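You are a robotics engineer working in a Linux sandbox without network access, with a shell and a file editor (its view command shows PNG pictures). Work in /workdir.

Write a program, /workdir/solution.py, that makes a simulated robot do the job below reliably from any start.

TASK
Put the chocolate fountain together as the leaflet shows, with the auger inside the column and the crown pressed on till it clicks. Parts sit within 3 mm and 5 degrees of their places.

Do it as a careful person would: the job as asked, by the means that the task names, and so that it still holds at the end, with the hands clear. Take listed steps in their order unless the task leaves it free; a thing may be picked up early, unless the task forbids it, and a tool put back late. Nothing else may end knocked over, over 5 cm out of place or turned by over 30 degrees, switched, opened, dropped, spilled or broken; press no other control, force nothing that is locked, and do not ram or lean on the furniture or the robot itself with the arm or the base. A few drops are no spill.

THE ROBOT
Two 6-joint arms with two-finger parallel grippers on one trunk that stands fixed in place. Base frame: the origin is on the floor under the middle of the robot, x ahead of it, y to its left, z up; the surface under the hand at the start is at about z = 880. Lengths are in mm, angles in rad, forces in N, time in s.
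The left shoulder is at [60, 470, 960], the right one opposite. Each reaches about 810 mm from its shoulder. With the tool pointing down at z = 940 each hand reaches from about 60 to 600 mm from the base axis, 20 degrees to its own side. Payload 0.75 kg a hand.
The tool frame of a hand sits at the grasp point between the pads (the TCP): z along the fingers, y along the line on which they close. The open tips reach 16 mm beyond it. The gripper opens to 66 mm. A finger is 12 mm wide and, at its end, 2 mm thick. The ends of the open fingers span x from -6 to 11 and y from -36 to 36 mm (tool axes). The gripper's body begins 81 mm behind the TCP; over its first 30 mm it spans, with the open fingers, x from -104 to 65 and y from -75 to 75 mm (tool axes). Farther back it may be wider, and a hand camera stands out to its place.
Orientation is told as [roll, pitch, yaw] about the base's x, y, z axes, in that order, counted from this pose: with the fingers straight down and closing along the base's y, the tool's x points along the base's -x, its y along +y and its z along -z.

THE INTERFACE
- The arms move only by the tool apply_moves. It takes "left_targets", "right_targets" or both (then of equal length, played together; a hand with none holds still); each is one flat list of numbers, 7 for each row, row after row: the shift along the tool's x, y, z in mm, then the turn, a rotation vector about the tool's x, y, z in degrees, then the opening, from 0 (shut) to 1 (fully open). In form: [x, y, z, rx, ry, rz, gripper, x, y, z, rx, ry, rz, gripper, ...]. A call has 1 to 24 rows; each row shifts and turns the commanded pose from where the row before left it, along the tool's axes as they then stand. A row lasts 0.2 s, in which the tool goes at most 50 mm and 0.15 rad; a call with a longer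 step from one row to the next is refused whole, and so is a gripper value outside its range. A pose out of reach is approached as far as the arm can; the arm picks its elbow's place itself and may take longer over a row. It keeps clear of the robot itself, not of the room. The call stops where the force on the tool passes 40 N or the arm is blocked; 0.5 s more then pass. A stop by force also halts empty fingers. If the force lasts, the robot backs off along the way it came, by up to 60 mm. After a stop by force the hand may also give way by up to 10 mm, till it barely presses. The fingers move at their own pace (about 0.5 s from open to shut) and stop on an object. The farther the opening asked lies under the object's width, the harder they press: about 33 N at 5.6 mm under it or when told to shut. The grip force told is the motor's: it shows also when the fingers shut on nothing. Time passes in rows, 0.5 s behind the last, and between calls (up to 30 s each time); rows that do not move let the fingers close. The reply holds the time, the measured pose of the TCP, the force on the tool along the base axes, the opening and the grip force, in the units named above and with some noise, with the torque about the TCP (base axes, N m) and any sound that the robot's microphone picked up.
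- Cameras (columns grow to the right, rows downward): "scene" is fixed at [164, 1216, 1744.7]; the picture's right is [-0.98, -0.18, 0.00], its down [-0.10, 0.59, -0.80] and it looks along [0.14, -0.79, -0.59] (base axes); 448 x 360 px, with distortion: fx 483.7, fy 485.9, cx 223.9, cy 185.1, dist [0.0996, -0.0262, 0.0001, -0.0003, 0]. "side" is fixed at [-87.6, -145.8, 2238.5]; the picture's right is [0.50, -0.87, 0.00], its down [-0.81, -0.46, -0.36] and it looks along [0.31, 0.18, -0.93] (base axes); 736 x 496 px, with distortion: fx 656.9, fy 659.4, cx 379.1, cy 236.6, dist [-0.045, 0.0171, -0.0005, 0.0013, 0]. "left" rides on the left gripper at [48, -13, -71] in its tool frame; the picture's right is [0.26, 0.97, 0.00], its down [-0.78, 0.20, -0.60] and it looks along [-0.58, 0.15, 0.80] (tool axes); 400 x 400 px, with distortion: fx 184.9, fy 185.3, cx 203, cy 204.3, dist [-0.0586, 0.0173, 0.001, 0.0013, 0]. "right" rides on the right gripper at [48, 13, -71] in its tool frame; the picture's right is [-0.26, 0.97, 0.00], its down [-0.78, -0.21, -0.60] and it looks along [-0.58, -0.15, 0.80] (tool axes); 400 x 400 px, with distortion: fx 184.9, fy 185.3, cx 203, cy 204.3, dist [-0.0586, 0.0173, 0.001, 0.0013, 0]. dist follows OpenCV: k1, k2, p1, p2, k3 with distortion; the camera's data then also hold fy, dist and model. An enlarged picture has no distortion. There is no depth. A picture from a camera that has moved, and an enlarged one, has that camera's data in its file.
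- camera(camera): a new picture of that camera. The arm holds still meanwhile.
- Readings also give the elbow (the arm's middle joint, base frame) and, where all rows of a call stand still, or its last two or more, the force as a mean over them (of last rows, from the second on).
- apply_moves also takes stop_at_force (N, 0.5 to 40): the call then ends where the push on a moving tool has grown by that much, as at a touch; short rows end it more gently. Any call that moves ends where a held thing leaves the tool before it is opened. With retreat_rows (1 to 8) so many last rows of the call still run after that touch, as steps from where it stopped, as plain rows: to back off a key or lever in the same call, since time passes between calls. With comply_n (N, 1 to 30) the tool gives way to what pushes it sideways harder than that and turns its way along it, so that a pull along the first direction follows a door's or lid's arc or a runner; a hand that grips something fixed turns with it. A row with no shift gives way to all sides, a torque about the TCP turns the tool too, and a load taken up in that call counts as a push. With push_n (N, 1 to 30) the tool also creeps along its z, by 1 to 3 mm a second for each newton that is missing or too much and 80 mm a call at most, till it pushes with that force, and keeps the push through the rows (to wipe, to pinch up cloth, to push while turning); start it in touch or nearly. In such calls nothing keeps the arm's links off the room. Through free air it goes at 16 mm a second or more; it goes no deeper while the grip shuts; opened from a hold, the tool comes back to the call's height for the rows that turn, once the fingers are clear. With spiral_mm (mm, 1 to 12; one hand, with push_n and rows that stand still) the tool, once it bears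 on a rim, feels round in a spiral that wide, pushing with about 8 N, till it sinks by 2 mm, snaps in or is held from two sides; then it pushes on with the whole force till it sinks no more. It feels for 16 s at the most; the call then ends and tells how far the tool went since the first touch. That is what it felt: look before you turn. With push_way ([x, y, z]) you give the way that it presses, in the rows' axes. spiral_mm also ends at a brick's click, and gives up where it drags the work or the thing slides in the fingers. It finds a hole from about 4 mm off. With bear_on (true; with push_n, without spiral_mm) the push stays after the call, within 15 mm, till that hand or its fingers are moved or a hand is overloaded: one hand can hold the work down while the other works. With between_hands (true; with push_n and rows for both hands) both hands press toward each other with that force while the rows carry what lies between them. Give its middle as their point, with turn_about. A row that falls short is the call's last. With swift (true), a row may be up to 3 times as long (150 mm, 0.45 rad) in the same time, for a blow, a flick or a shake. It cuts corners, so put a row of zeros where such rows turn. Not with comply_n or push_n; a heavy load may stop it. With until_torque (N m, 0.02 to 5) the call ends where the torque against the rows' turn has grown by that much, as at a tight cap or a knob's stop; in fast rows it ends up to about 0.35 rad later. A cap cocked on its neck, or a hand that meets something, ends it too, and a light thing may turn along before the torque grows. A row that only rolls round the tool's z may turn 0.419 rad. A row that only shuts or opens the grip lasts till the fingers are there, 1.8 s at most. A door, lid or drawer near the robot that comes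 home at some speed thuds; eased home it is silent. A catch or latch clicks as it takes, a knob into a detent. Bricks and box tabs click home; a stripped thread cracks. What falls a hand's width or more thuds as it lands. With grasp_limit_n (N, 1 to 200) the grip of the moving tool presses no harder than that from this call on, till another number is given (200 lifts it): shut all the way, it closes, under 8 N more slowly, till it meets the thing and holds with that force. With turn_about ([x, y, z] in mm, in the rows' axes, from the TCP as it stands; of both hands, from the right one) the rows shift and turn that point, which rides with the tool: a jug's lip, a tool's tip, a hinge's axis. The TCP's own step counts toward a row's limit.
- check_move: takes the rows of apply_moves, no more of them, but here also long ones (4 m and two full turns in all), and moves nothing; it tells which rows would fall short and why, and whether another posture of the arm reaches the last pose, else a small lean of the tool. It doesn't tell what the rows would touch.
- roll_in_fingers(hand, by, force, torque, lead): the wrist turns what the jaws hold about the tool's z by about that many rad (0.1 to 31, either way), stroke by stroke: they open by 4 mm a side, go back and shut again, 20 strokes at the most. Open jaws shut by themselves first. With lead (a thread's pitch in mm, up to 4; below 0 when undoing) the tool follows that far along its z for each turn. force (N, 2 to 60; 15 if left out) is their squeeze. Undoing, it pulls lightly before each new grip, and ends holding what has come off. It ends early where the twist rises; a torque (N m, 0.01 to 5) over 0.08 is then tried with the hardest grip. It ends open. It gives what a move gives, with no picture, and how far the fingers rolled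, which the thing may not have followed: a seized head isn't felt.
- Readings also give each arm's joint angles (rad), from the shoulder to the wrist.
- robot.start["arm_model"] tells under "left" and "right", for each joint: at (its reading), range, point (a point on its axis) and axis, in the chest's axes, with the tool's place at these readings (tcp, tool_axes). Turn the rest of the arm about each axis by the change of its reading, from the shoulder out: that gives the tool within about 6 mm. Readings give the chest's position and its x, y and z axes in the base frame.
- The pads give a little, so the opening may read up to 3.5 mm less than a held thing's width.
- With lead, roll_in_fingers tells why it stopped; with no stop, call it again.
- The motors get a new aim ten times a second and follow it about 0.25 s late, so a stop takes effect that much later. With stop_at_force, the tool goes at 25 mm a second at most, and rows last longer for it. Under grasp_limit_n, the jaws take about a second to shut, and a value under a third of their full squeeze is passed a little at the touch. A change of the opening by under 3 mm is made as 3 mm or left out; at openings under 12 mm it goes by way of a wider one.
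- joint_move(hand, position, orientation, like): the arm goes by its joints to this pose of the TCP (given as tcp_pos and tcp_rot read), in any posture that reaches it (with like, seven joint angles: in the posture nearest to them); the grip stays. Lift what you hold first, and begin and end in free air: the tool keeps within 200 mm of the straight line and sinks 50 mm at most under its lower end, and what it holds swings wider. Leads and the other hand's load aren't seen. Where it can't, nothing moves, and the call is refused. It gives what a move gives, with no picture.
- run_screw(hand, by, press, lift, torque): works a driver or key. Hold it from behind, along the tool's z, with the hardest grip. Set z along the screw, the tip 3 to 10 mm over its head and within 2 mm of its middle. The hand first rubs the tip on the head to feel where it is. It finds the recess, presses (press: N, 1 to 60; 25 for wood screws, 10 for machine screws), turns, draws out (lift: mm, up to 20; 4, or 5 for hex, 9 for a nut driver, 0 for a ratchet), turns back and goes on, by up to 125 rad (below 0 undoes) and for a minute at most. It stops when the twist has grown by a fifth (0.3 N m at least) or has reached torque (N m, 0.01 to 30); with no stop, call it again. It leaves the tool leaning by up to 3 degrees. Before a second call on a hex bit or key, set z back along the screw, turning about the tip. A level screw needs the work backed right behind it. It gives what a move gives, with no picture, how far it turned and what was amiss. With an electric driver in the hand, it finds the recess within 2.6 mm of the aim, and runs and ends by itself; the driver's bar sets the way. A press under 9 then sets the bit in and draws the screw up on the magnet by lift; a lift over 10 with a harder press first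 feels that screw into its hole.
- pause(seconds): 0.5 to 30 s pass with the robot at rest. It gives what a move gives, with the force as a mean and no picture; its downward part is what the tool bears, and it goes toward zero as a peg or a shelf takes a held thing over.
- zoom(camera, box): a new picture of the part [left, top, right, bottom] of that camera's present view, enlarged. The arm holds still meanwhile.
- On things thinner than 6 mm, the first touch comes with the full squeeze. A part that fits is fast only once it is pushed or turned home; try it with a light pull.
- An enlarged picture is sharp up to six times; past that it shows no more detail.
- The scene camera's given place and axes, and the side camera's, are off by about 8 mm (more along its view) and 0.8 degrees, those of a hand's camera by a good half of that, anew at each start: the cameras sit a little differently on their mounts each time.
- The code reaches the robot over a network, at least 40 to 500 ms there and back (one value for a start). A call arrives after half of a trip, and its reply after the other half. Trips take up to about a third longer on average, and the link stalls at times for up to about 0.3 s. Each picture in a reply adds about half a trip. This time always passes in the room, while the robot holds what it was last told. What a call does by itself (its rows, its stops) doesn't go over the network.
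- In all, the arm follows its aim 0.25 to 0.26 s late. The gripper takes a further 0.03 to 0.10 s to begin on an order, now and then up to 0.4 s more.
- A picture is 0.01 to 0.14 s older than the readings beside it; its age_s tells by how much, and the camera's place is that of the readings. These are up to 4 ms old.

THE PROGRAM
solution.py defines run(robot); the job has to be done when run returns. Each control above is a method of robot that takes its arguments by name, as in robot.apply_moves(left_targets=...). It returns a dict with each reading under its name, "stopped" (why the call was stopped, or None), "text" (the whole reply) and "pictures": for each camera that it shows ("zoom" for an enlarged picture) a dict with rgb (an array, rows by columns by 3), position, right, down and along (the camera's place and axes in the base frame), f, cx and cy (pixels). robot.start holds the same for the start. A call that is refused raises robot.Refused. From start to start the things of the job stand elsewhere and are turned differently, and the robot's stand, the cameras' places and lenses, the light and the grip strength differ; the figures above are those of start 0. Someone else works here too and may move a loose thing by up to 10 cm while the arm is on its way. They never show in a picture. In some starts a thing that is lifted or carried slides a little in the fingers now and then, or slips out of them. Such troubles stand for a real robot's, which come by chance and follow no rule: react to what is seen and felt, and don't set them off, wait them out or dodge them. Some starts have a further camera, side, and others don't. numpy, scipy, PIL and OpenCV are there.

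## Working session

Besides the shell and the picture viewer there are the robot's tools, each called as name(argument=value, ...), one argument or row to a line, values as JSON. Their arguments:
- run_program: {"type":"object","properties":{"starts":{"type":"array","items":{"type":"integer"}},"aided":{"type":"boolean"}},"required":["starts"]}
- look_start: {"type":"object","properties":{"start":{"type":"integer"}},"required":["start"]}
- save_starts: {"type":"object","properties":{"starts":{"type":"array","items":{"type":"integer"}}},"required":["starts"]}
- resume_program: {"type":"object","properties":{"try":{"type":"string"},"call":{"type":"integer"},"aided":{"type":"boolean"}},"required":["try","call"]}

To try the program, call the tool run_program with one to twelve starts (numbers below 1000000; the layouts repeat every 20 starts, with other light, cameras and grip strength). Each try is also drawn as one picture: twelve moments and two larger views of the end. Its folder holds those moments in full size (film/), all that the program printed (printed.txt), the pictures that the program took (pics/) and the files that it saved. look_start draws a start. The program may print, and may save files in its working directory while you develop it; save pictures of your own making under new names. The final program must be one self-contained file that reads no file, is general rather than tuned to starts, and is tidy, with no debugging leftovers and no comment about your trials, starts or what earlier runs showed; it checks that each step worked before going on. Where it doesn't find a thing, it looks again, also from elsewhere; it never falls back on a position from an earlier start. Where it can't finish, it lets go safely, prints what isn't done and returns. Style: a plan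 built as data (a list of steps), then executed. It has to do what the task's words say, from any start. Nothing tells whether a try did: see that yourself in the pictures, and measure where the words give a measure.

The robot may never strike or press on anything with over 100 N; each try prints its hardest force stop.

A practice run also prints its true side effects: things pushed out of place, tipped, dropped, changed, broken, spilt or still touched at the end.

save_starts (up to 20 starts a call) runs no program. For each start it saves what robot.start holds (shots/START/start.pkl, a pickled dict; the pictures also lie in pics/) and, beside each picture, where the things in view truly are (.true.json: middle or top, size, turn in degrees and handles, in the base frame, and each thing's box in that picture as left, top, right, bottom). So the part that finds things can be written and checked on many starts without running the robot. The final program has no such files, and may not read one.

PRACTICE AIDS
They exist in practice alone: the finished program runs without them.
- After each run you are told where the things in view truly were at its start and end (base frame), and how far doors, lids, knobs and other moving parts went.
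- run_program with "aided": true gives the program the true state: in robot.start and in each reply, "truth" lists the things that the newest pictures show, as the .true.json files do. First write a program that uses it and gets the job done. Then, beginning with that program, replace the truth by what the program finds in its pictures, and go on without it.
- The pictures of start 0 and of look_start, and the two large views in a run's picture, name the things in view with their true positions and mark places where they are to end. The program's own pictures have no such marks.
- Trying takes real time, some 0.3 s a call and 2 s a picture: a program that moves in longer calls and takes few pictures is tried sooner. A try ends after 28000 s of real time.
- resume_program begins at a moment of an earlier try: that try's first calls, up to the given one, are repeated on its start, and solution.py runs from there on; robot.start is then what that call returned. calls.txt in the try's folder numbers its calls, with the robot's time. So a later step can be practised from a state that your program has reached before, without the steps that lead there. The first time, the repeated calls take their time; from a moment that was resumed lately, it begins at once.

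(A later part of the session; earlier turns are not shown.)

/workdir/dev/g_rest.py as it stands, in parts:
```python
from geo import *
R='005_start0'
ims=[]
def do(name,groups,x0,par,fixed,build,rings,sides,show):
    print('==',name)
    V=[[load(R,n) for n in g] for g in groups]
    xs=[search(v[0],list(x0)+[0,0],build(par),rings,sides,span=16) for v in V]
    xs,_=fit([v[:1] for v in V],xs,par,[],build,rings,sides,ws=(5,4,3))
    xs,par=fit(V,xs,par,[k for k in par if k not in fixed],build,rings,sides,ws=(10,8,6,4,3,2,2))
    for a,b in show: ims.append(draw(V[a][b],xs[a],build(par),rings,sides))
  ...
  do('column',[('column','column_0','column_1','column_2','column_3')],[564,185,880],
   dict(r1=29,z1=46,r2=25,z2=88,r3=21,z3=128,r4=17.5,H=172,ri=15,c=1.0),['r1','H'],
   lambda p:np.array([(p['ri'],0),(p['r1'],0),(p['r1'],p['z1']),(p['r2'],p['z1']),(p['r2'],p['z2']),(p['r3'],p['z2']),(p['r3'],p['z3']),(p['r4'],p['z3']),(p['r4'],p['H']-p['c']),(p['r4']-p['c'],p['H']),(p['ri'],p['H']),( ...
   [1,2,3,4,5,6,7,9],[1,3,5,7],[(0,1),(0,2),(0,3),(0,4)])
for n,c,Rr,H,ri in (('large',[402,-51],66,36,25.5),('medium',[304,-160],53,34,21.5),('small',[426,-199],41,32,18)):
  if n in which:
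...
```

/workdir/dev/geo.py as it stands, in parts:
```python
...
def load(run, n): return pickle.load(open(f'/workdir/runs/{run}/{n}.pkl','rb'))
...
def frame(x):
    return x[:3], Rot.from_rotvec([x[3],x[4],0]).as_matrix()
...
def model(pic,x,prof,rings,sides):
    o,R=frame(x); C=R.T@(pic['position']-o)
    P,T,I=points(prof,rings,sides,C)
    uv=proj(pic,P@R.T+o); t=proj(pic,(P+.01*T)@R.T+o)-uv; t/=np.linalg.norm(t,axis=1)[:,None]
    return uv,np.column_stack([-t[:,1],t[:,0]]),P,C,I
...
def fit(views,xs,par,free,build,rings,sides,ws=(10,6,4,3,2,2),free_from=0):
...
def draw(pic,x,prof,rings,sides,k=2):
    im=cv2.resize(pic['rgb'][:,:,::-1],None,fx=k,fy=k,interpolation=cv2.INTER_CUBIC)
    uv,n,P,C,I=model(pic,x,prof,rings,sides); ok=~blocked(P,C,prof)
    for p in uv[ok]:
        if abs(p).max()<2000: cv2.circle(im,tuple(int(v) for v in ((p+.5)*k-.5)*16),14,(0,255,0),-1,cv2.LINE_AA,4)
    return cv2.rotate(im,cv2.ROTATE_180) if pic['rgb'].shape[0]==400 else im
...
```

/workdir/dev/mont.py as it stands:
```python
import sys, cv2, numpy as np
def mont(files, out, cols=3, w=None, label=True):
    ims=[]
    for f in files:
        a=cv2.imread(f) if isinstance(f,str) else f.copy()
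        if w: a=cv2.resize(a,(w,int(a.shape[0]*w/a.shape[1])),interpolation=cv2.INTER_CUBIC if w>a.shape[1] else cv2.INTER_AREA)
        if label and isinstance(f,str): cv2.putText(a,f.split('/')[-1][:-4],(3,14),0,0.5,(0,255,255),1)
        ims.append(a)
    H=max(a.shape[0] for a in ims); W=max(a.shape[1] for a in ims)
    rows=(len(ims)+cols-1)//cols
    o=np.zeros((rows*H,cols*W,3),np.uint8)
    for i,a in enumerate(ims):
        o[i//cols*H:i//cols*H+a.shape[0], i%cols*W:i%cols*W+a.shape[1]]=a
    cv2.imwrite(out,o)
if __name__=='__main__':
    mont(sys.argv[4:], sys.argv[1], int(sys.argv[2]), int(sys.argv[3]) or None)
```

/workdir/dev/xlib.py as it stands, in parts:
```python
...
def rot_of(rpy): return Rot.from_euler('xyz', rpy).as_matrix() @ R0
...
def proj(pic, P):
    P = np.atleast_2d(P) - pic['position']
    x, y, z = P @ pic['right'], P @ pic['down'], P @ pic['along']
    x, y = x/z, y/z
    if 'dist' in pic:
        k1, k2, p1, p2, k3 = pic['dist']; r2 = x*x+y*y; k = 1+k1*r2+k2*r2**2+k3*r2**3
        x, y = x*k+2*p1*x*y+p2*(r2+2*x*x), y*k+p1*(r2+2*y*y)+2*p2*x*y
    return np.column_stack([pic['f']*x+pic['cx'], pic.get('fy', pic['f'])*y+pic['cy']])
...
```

View /workdir/dev/m.png

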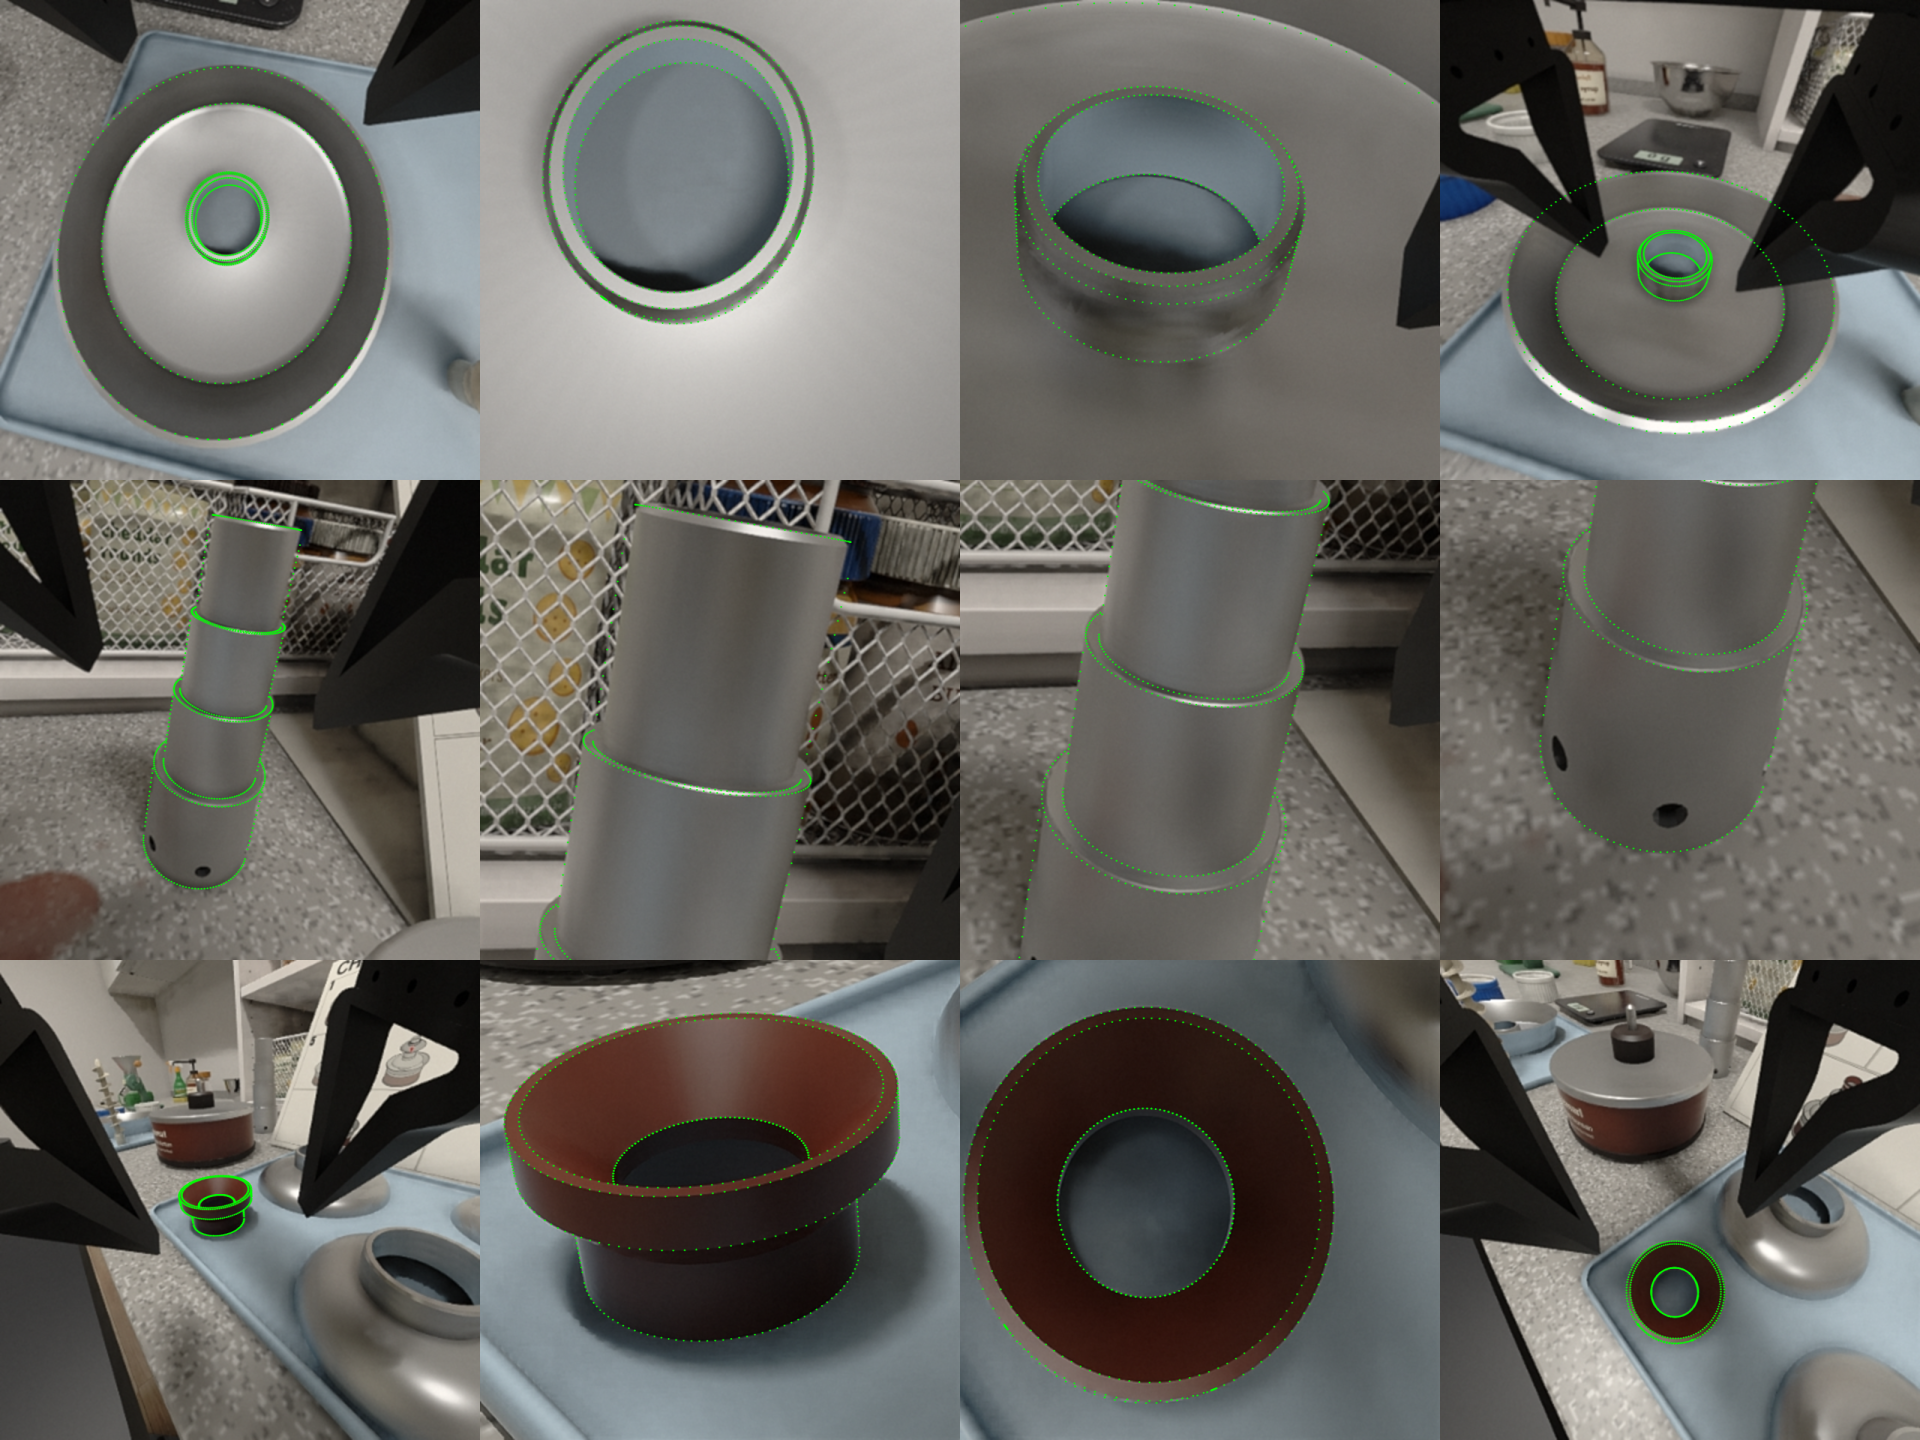

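```bash
cd /workdir/dev; python3 - <<'EOF'
s=open('g_rest.py').read()
a=s.index("   dict(r1=29"); b=s.index("for n,c,Rr")
s=s[:a]+"""   dict(r1=29,z1=50,r2=25,z2=90,r3=21,z3=130,r4=17.5,H=172,ri=15,c=1.3,d=0.6),['r1','H','ri','d'],
   lambda p:np.array([(p['ri'],0),(p['r1'],0),(p['r1'],p['z1']-p['d']),(p['r2'],p['z1']),(p['r2'],p['z2']-p['d']),(p['r3'],p['z2']),(p['r3'],p['z3']-p['d']),(p['r4'],p['z3']),(p['r4'],p['H']-p['c']),(p['r4']-p['c'],p['H']),(p['ri'],p['H']),(p['ri'],0)]),
   [1,2,3,4,5,6,7,8,9],[1,3,5,7],[(0,1),(0,2),(0,3),(0,4)])
"""+s[b:]
s=s.replace("ws=(10,8,6,4,3,2,2))","ws=(8,5,4,3,3,2,2),free_from=2)")
open('g_rest.py','w').write(s)
EOF
time python3 g_rest.py column large medium small
```

```text
== column
search 0.2972819705199295 [571.93 182.48 880.29   0.02   0.07]
med res 0.6517209612571858 {1: (54, 0.38), 2: (73, 0.59), 3: (51, 0.97), 4: (73, 0.93), 5: (56, 0.19), 6: (77, 1.15), 7: (55, 0.61), 8: (57, 0.66), 9: (56, 0.32), 101: (27, 0.52), 103: (27, 1.15), 105: (26, 1.24), 107: (25, 1.18)}
{'r1': 29.0, 'z1': 50.0, 'r2': 25.0, 'z2': 90.0, 'r3': 21.0, 'z3': 130.0, 'r4': 17.5, 'H': 172.0, 'ri': 15.0, 'c': 1.3, 'd': 0.6}
[575.62 181.74 880.86] [0.61 1.17]
med res 0.5825993959543663 {1: (146, 0.39), 2: (257, 0.98), 3: (138, 1.0), 4: (132, 0.69), 5: (158, 0.5), 6: (262, 0.68), 7: (183, 1.04), 8: (167, 0.52), 9: (283, 0.29), 101: (102, 0.47), 103: (101, 0.43), 105: (109, 0.54), 107: (84, 0.46)}
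{'r1': 29.0, 'z1': 51.4, 'r2': 24.23, 'z2': 90.49, 'r3': 21.13, 'z3': 130.89, 'r4': 18.14, 'H': 172.0, 'ri': 15.0, 'c': 1.43, 'd': 0.6}
[575.68 181.75 881.5 ] [0.78 0.05]
== large
search 0.4559901522379303 [400.18 -51.35 887.59  -0.04   0.06]
search 0.5210256478073694 [398.98 -47.22 881.79  -0.04   0.06]
med res 0.5277482847098351 {1: (162, 1.2), 3: (88, 0.78), 4: (188, 0.41), 5: (239, 0.56), 6: (240, 0.32), 7: (119, 0.81), 103: (54, 0.89)}
{'R': 66.0, 'H': 36.0, 'ri': 25.5, 'ro': 29.0, 'rc': 28.0, 'zc': 35.0, 'zd': 21.0, 'zi': 22.0}
[402.46 -49.26 887.87] [0.04 2.5 ]
[398.98 -46.47 880.69] [-0.65  4.27]
med res 0.2897811393202028 {1: (351, 0.42), 3: (227, 0.24), 4: (556, 0.33), 5: (703, 0.31), 6: (719, 0.21), 7: (352, 0.29), 103: (160, 0.24)}
{'R': 66.0, 'H': 36.0, 'ri': 24.21, 'ro': 27.46, 'rc': 26.45, 'zc': 34.95, 'zd': 21.0, 'zi': 18.45}
[401.31 -49.   889.01] [1.82 1.52]
[399.13 -45.47 887.73] [2.15 1.9 ]
== medium
search 0.4760154552301877 [ 300.68 -158.49  887.89   -0.04    0.05]
search 0.5565381666492706 [ 300.75 -151.82  877.58    0.04   -0.06]
med res 0.6112109065153654 {1: (162, 0.56), 3: (82, 0.34), 4: (188, 0.76), 5: (240, 0.77), 6: (240, 0.65), 7: (119, 0.36), 103: (56, 0.53)}
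{'R': 53.0, 'H': 34.0, 'ri': 21.5, 'ro': 25.0, 'rc': 24.0, 'zc': 33.0, 'zd': 19.0, 'zi': 20.0}
[ 303.02 -156.48  887.27] [0.28 1.52]
[ 299.27 -152.1   876.78] [1.32 0.17]
med res 0.2626989200861496 {1: (400, 0.34), 3: (255, 0.26), 4: (554, 0.24), 5: (699, 0.3), 6: (719, 0.2), 7: (322, 0.28), 103: (165, 0.22)}
{'R': 53.0, 'H': 34.0, 'ri': 21.06, 'ro': 24.34, 'rc': 23.33, 'zc': 32.97, 'zd': 18.98, 'zi': 16.61}
[ 301.97 -156.6   888.59] [1.77 1.49]
[ 297.64 -152.82  886.33] [2.42 2.06]
== small
search 0.5530373387367156 [ 426.09 -197.98  885.99   -0.03    0.06]
search 0.5324544876192296 [ 422.68 -193.87  884.13    0.      0.  ]
med res 0.4029439002947599 {1: (184, 0.35), 3: (92, 0.36), 4: (193, 0.46), 5: (240, 0.55), 6: (240, 0.16), 7: (106, 1.0), 103: (56, 0.12)}
{'R': 41.0, 'H': 32.0, 'ri': 18.0, 'ro': 21.5, 'rc': 20.5, 'zc': 31.0, 'zd': 17.0, 'zi': 18.0}
[ 426.34 -197.21  886.28] [0.54 2.54]
[ 422.67 -192.41  883.9 ] [2.91 2.34]
med res 0.18731736037703756 {1: (432, 0.38), 3: (269, 0.19), 4: (554, 0.15), 5: (694, 0.19), 6: (720, 0.16), 7: (300, 0.16), 103: (168, 0.21)}
{'R': 41.0, 'H': 32.0, 'ri': 17.9, 'ro': 21.18, 'rc': 20.19, 'zc': 30.98, 'zd': 16.96, 'zi': 14.73}
[ 426.22 -196.65  887.57] [1.99 1.08]
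[ 422.83 -192.17  885.78] [2.82 1.63]
real	0m20.031s
user	0m27.693s
sys	0m0.226s
```

View /workdir/dev/m.png

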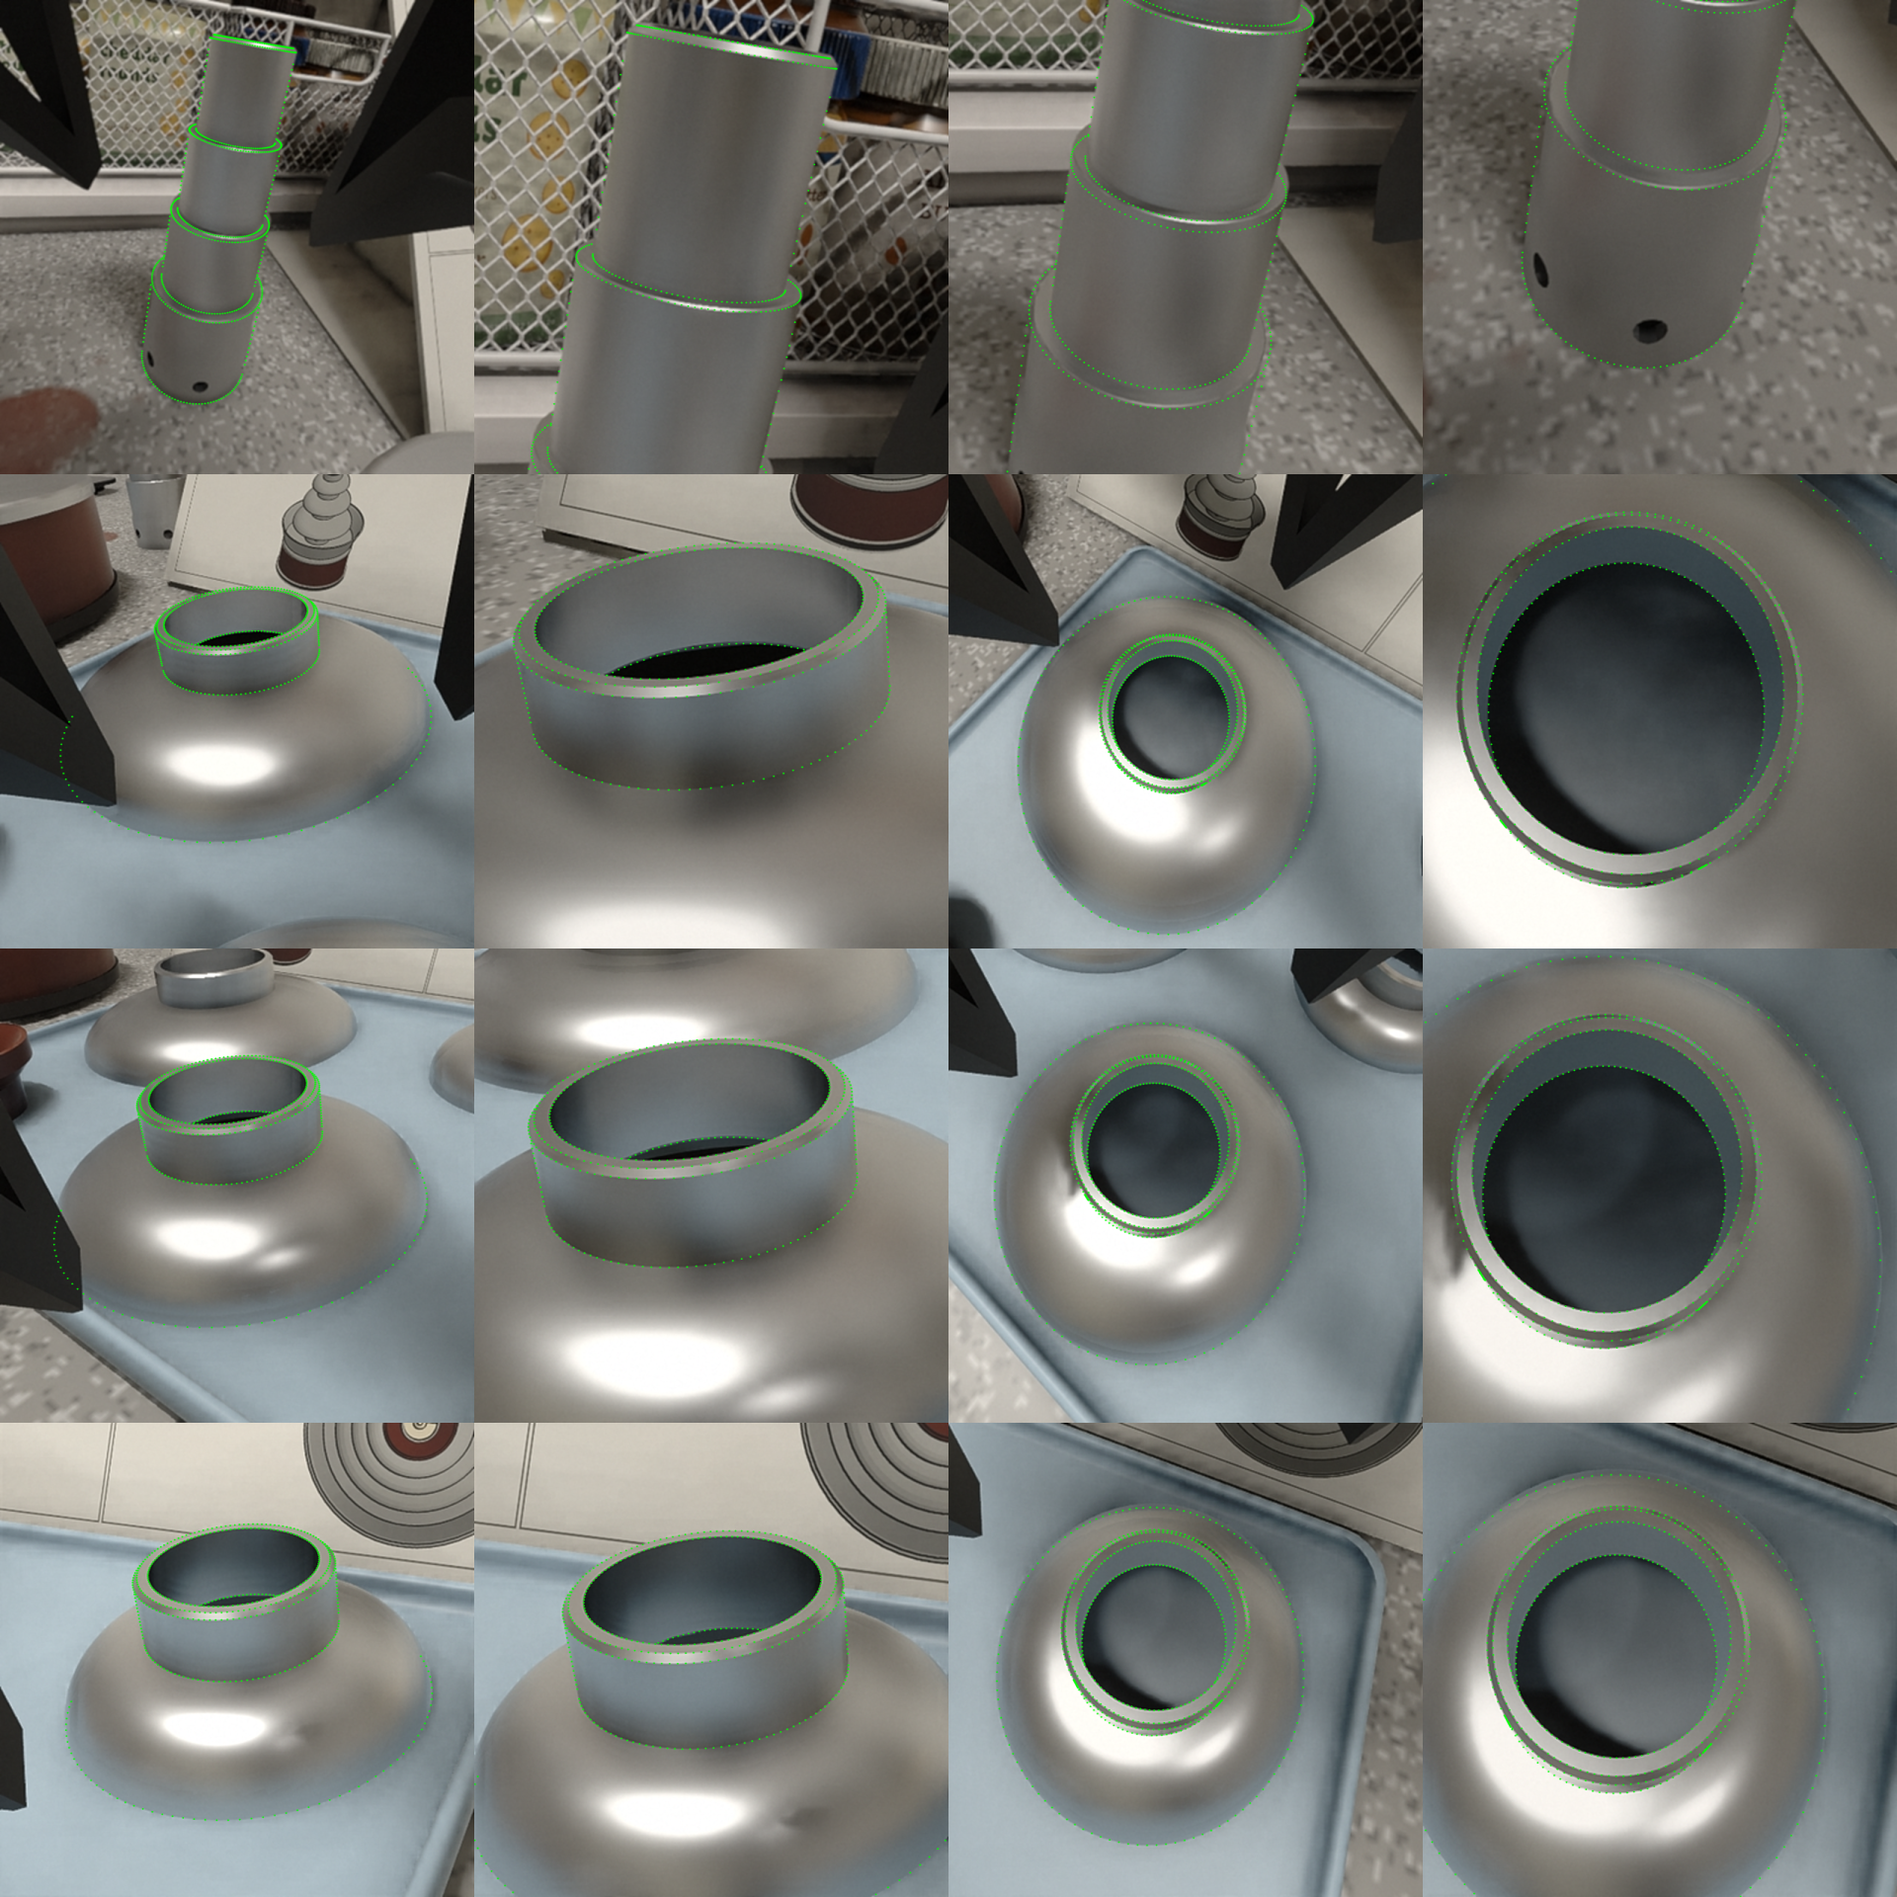

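```bash
cd /workdir/dev; cat > g_col.py <<'EOF'
from geo import *
R='005_start0'
V=[[load(R,n) for n in ('column','column_0','column_1','column_2','column_3')]]
par=dict(r1=29,z1=51,r2=23.7,z2=92.5,r3=20.5,z3=131.5,r4=17.3,H=172,ri=14.5,c=1.3,d=0.5,d1=0.5,b=0)
build=lambda p:np.array([(p['ri'],0),(p['r1'],p['b']),(p['r1'],p['z1']-p['d1']),(p['r1']-p['d1'],p['z1']),(p['r2'],p['z1']),(p['r2'],p['z2']-p['d']),(p['r2']-p['d'],p['z2']),(p['r3'],p['z2']),(p['r3'],p['z3']-p['d']),(p['r3']-p['d'],p['z3']),(p['r4'],p['z3']),(p['r4'],p['H']-p['c']),(p['r4']-p['c'],p['H']),(p['ri'],p['H']),(p['ri'],0)])
rings=[1,2,3,4,5,6,7,8,9,10,11,12]; sides=[1,4,7,10]
xs=[[575.6,181.7,881,0.02,-0.01]]
xs,par=fit([V[0][1:]],xs,par,[k for k in par if k not in('H','ri','b')],build,rings,sides,ws=(8,6,5,4,3,2,2),free_from=0)
mont([draw(p,xs[0],build(par),rings,sides,3)[200:1000,200:1000] for p in V[0][2:]],'m.png',3,640)
EOF
python3 g_col.py
cat > g_aug.py <<'EOF'
from geo import *
R='005_start0'
pics=[load(R,n) for n in ('auger','auger_0','auger_1','auger_2','auger_3')]
# rectify: render the picture onto the vertical plane through the axis, facing the camera
def rect(pic,x,z0,z1,k=12):
    o,Rm=frame(np.array(x)); C=Rm.T@(pic['position']-o); u=np.array([-C[1],C[0],0]); u/=np.linalg.norm(u)
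    s,z=np.meshgrid(np.arange(-20,20,1/k),np.arange(z1,z0,-1/k))
    P=s[...,None]*u+z[...,None]*[0,0,1]
    uv=proj(pic,P.reshape(-1,3)@Rm.T+o).reshape(*s.shape,2).astype(np.float32)
    im=cv2.remap(pic['rgb'][:,:,::-1].copy(),uv[...,0],uv[...,1],cv2.INTER_CUBIC)
    for zz in range(int(z0//10*10),int(z1),10): y=int((z1-zz)*k); cv2.line(im,(0,y),(25,y),(0,255,255),1); cv2.putText(im,str(zz),(0,y-2),0,.4,(0,255,255),1)
    for ss in (-13,-5,0,5,13): cv2.line(im,(int((20+ss)*k),0),(int((20+ss)*k),25),(0,255,0),1)
    print(C)
    return im
x=[309,333,882,0.03,-0.02]
mont([rect(pics[2],x,100,165),rect(pics[3],x,40,105),rect(pics[4],x,-10,55)],'m2.png',3)
EOF
python3 g_aug.py; python3 mont.py m.png 1 0 m.png m2.png
```

```text
med res 0.4381703980068682 {1: (96, 0.34), 2: (221, 0.46), 3: (220, 0.45), 4: (132, 0.46), 5: (175, 0.42), 6: (175, 0.39), 7: (110, 0.45), 8: (194, 0.35), 9: (194, 0.31), 10: (114, 0.96), 11: (105, 0.36), 12: (225, 0.49), 101: (59, 0.77), 104: (72, 0.37), 107: (80, 0.42), 110: (55, 0.85)}
{'r1': 27.46, 'z1': 52.34, 'r2': 23.87, 'z2': 93.67, 'r3': 20.83, 'z3': 131.54, 'r4': 18.5, 'H': 172.0, 'ri': 14.5, 'c': 1.37, 'd': -0.02, 'd1': -0.02, 'b': 0.0}
[574.01 182.47 881.61] [ 0.7  -0.23]
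[-119.75   55.13  188.06]
[-119.75   55.13  188.06]
[-119.75   55.13  187.96]
```

View /workdir/dev/m.png

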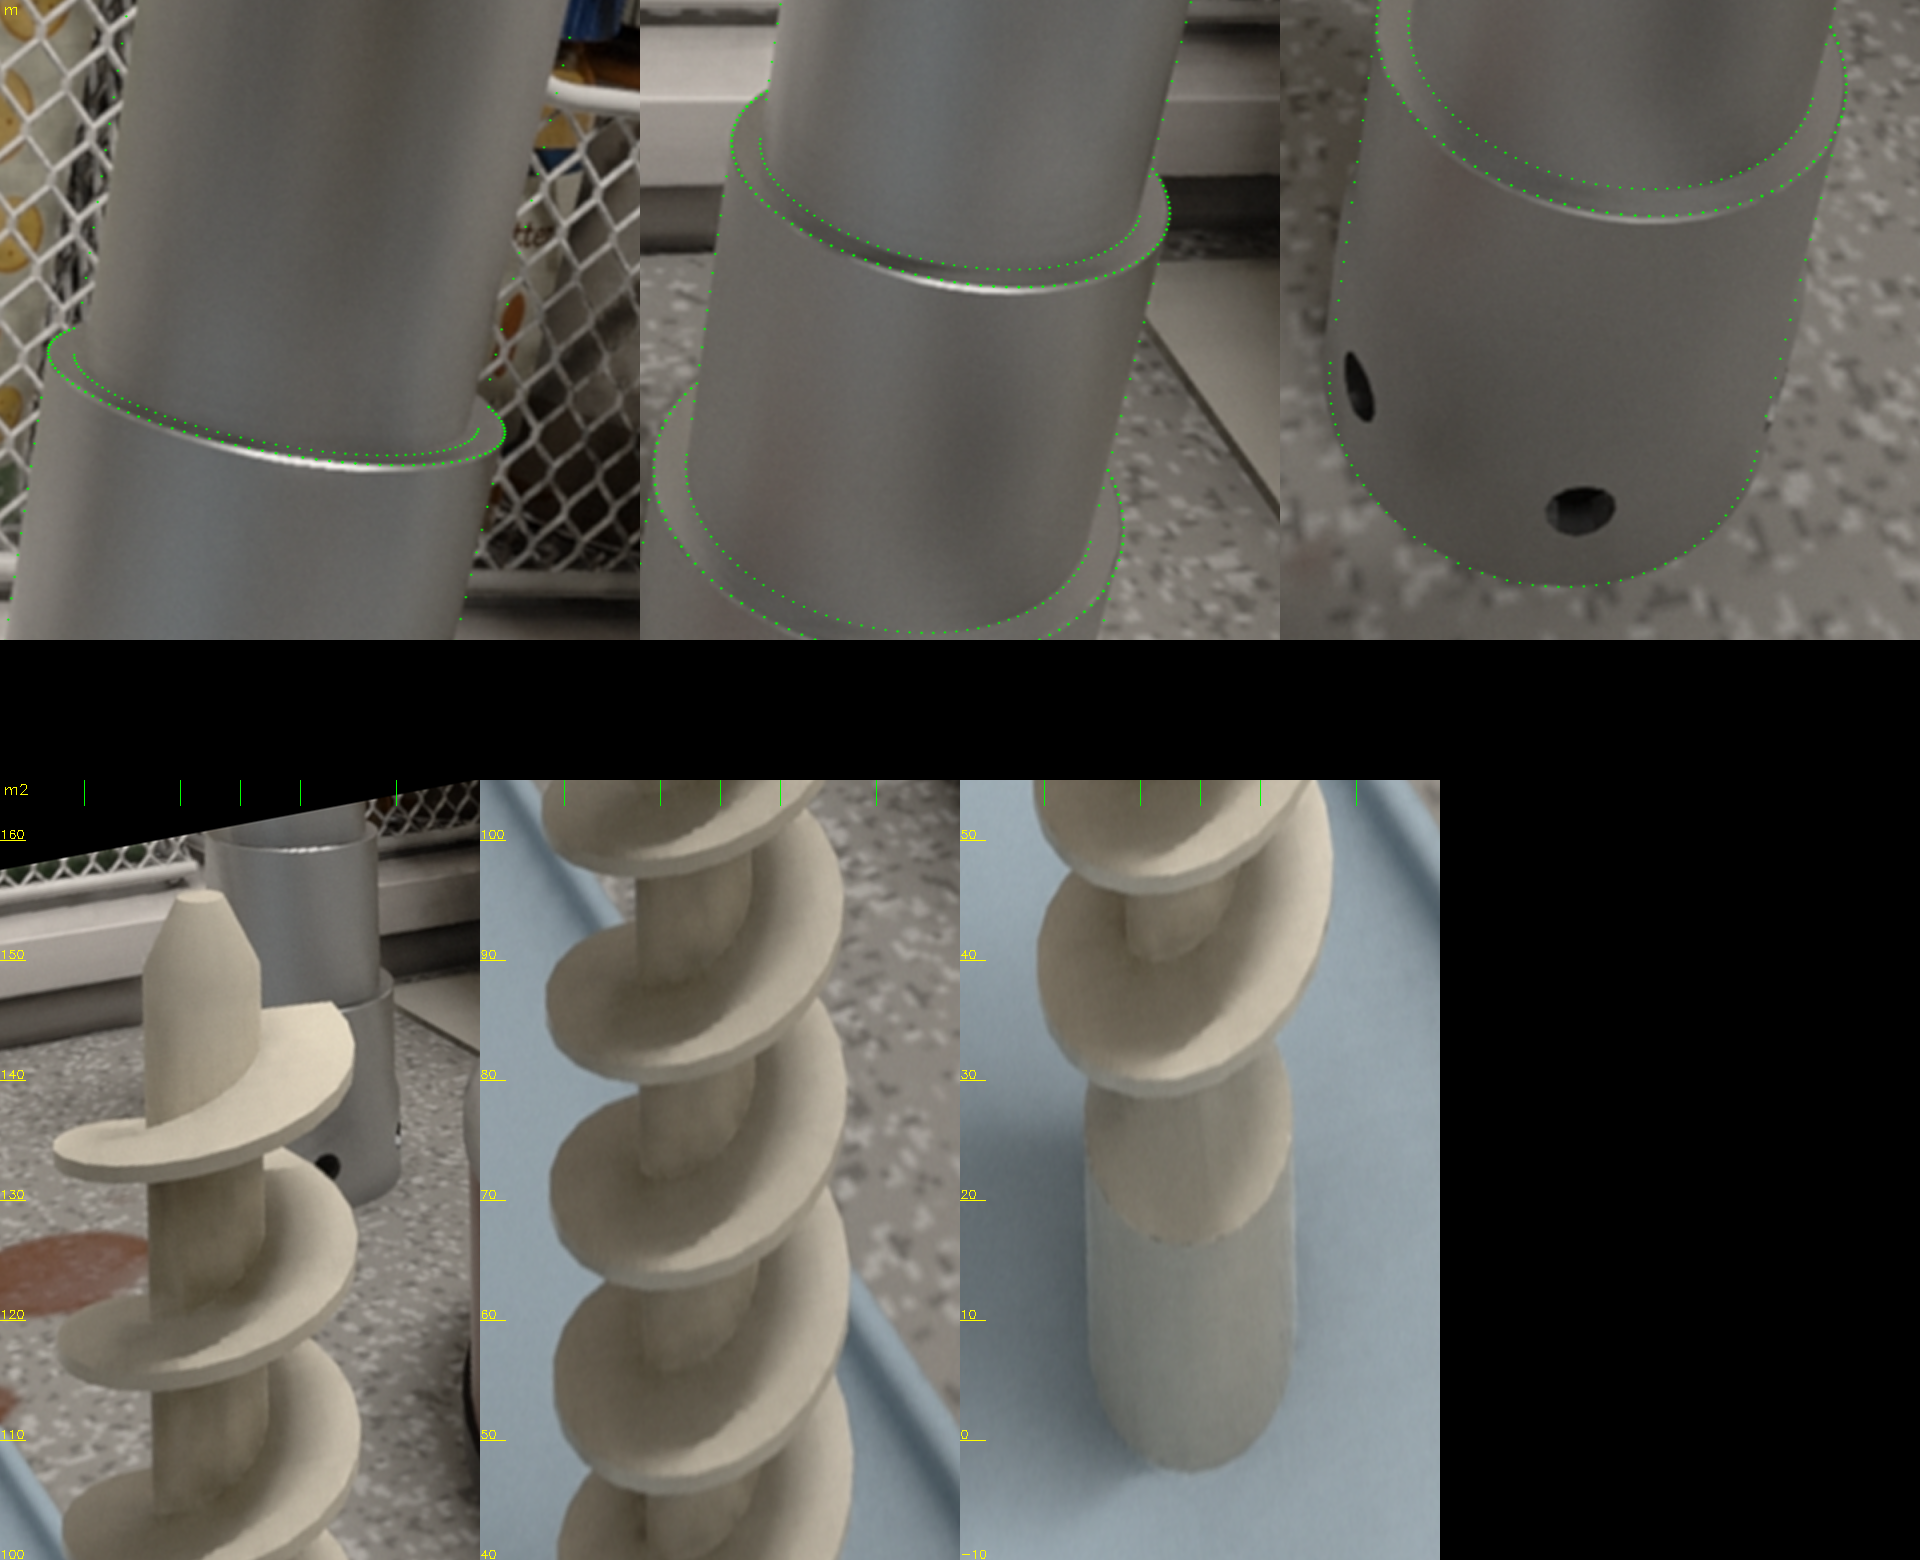

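```bash
cd /workdir/dev; python3 - <<'EOF'
import cv2, numpy as np, pickle
from mont import mont
out=[]
for h in ('left','right'):
    ims=[cv2.imread(f'../shots/{s}/pics/000_{h}.png') for s in range(20)]
    m=np.mean([(a.max(2)<45) for a in ims],0)
    out.append(cv2.cvtColor(cv2.resize((255*(1-m)).astype(np.uint8),None,fx=2.2,fy=2.2,interpolation=cv2.INTER_NEAREST),cv2.COLOR_GRAY2BGR))
mont(out,'m.png',2)
from xlib import *
for s in range(0,20,4):
  d=pickle.load(open(f'../shots/{s}/start.pkl','rb'))
  for h in ('left','right'):
    R=rot_of(d[h+'_tcp_rot']); p=d['pictures'][h]
    print(h,R.T@(p['position']-d[h+'_tcp_pos']),np.round(1000*R.T@p['right']),np.round(1000*R.T@p['down']),np.round(1000*R.T@p['along']))
EOF
```

```text
left [ 46.83 -12.45 -71.75] [255. 967.   0.] [-776.  205. -597.] [-577.  152.  802.]
right [ 48.09  12.26 -70.81] [-257.  966.   -0.] [-775. -206. -597.] [-577. -153.  802.]
left [ 46.65 -12.55 -71.53] [255. 967.   1.] [-774.  205. -599.] [-579.  152.  801.]
right [ 49.73  12.52 -69.38] [-257.  966.   -0.] [-775. -206. -597.] [-577. -154.  802.]
left [ 46.45 -12.28 -71.54] [258. 966.  -1.] [-775.  206. -597.] [-577.  155.  802.]
right [ 48.34  12.5  -70.67] [-255.  967.   -1.] [-776. -206. -596.] [-577. -151.  803.]
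left [ 46.62 -12.77 -71.75] [257. 966.  -1.] [-776.  206. -596.] [-575.  154.  803.]
right [ 48.11  12.43 -71.1 ] [-255.  967.    2.] [-776. -203. -596.] [-576. -153.  803.]
left [ 46.6  -12.46 -71.67] [255. 967.  -1.] [-776.  204. -597.] [-577.  153.  802.]
right [ 47.92  12.22 -71.14] [-257.  966.   -0.] [-776. -206. -596.] [-576. -153.  803.]
```

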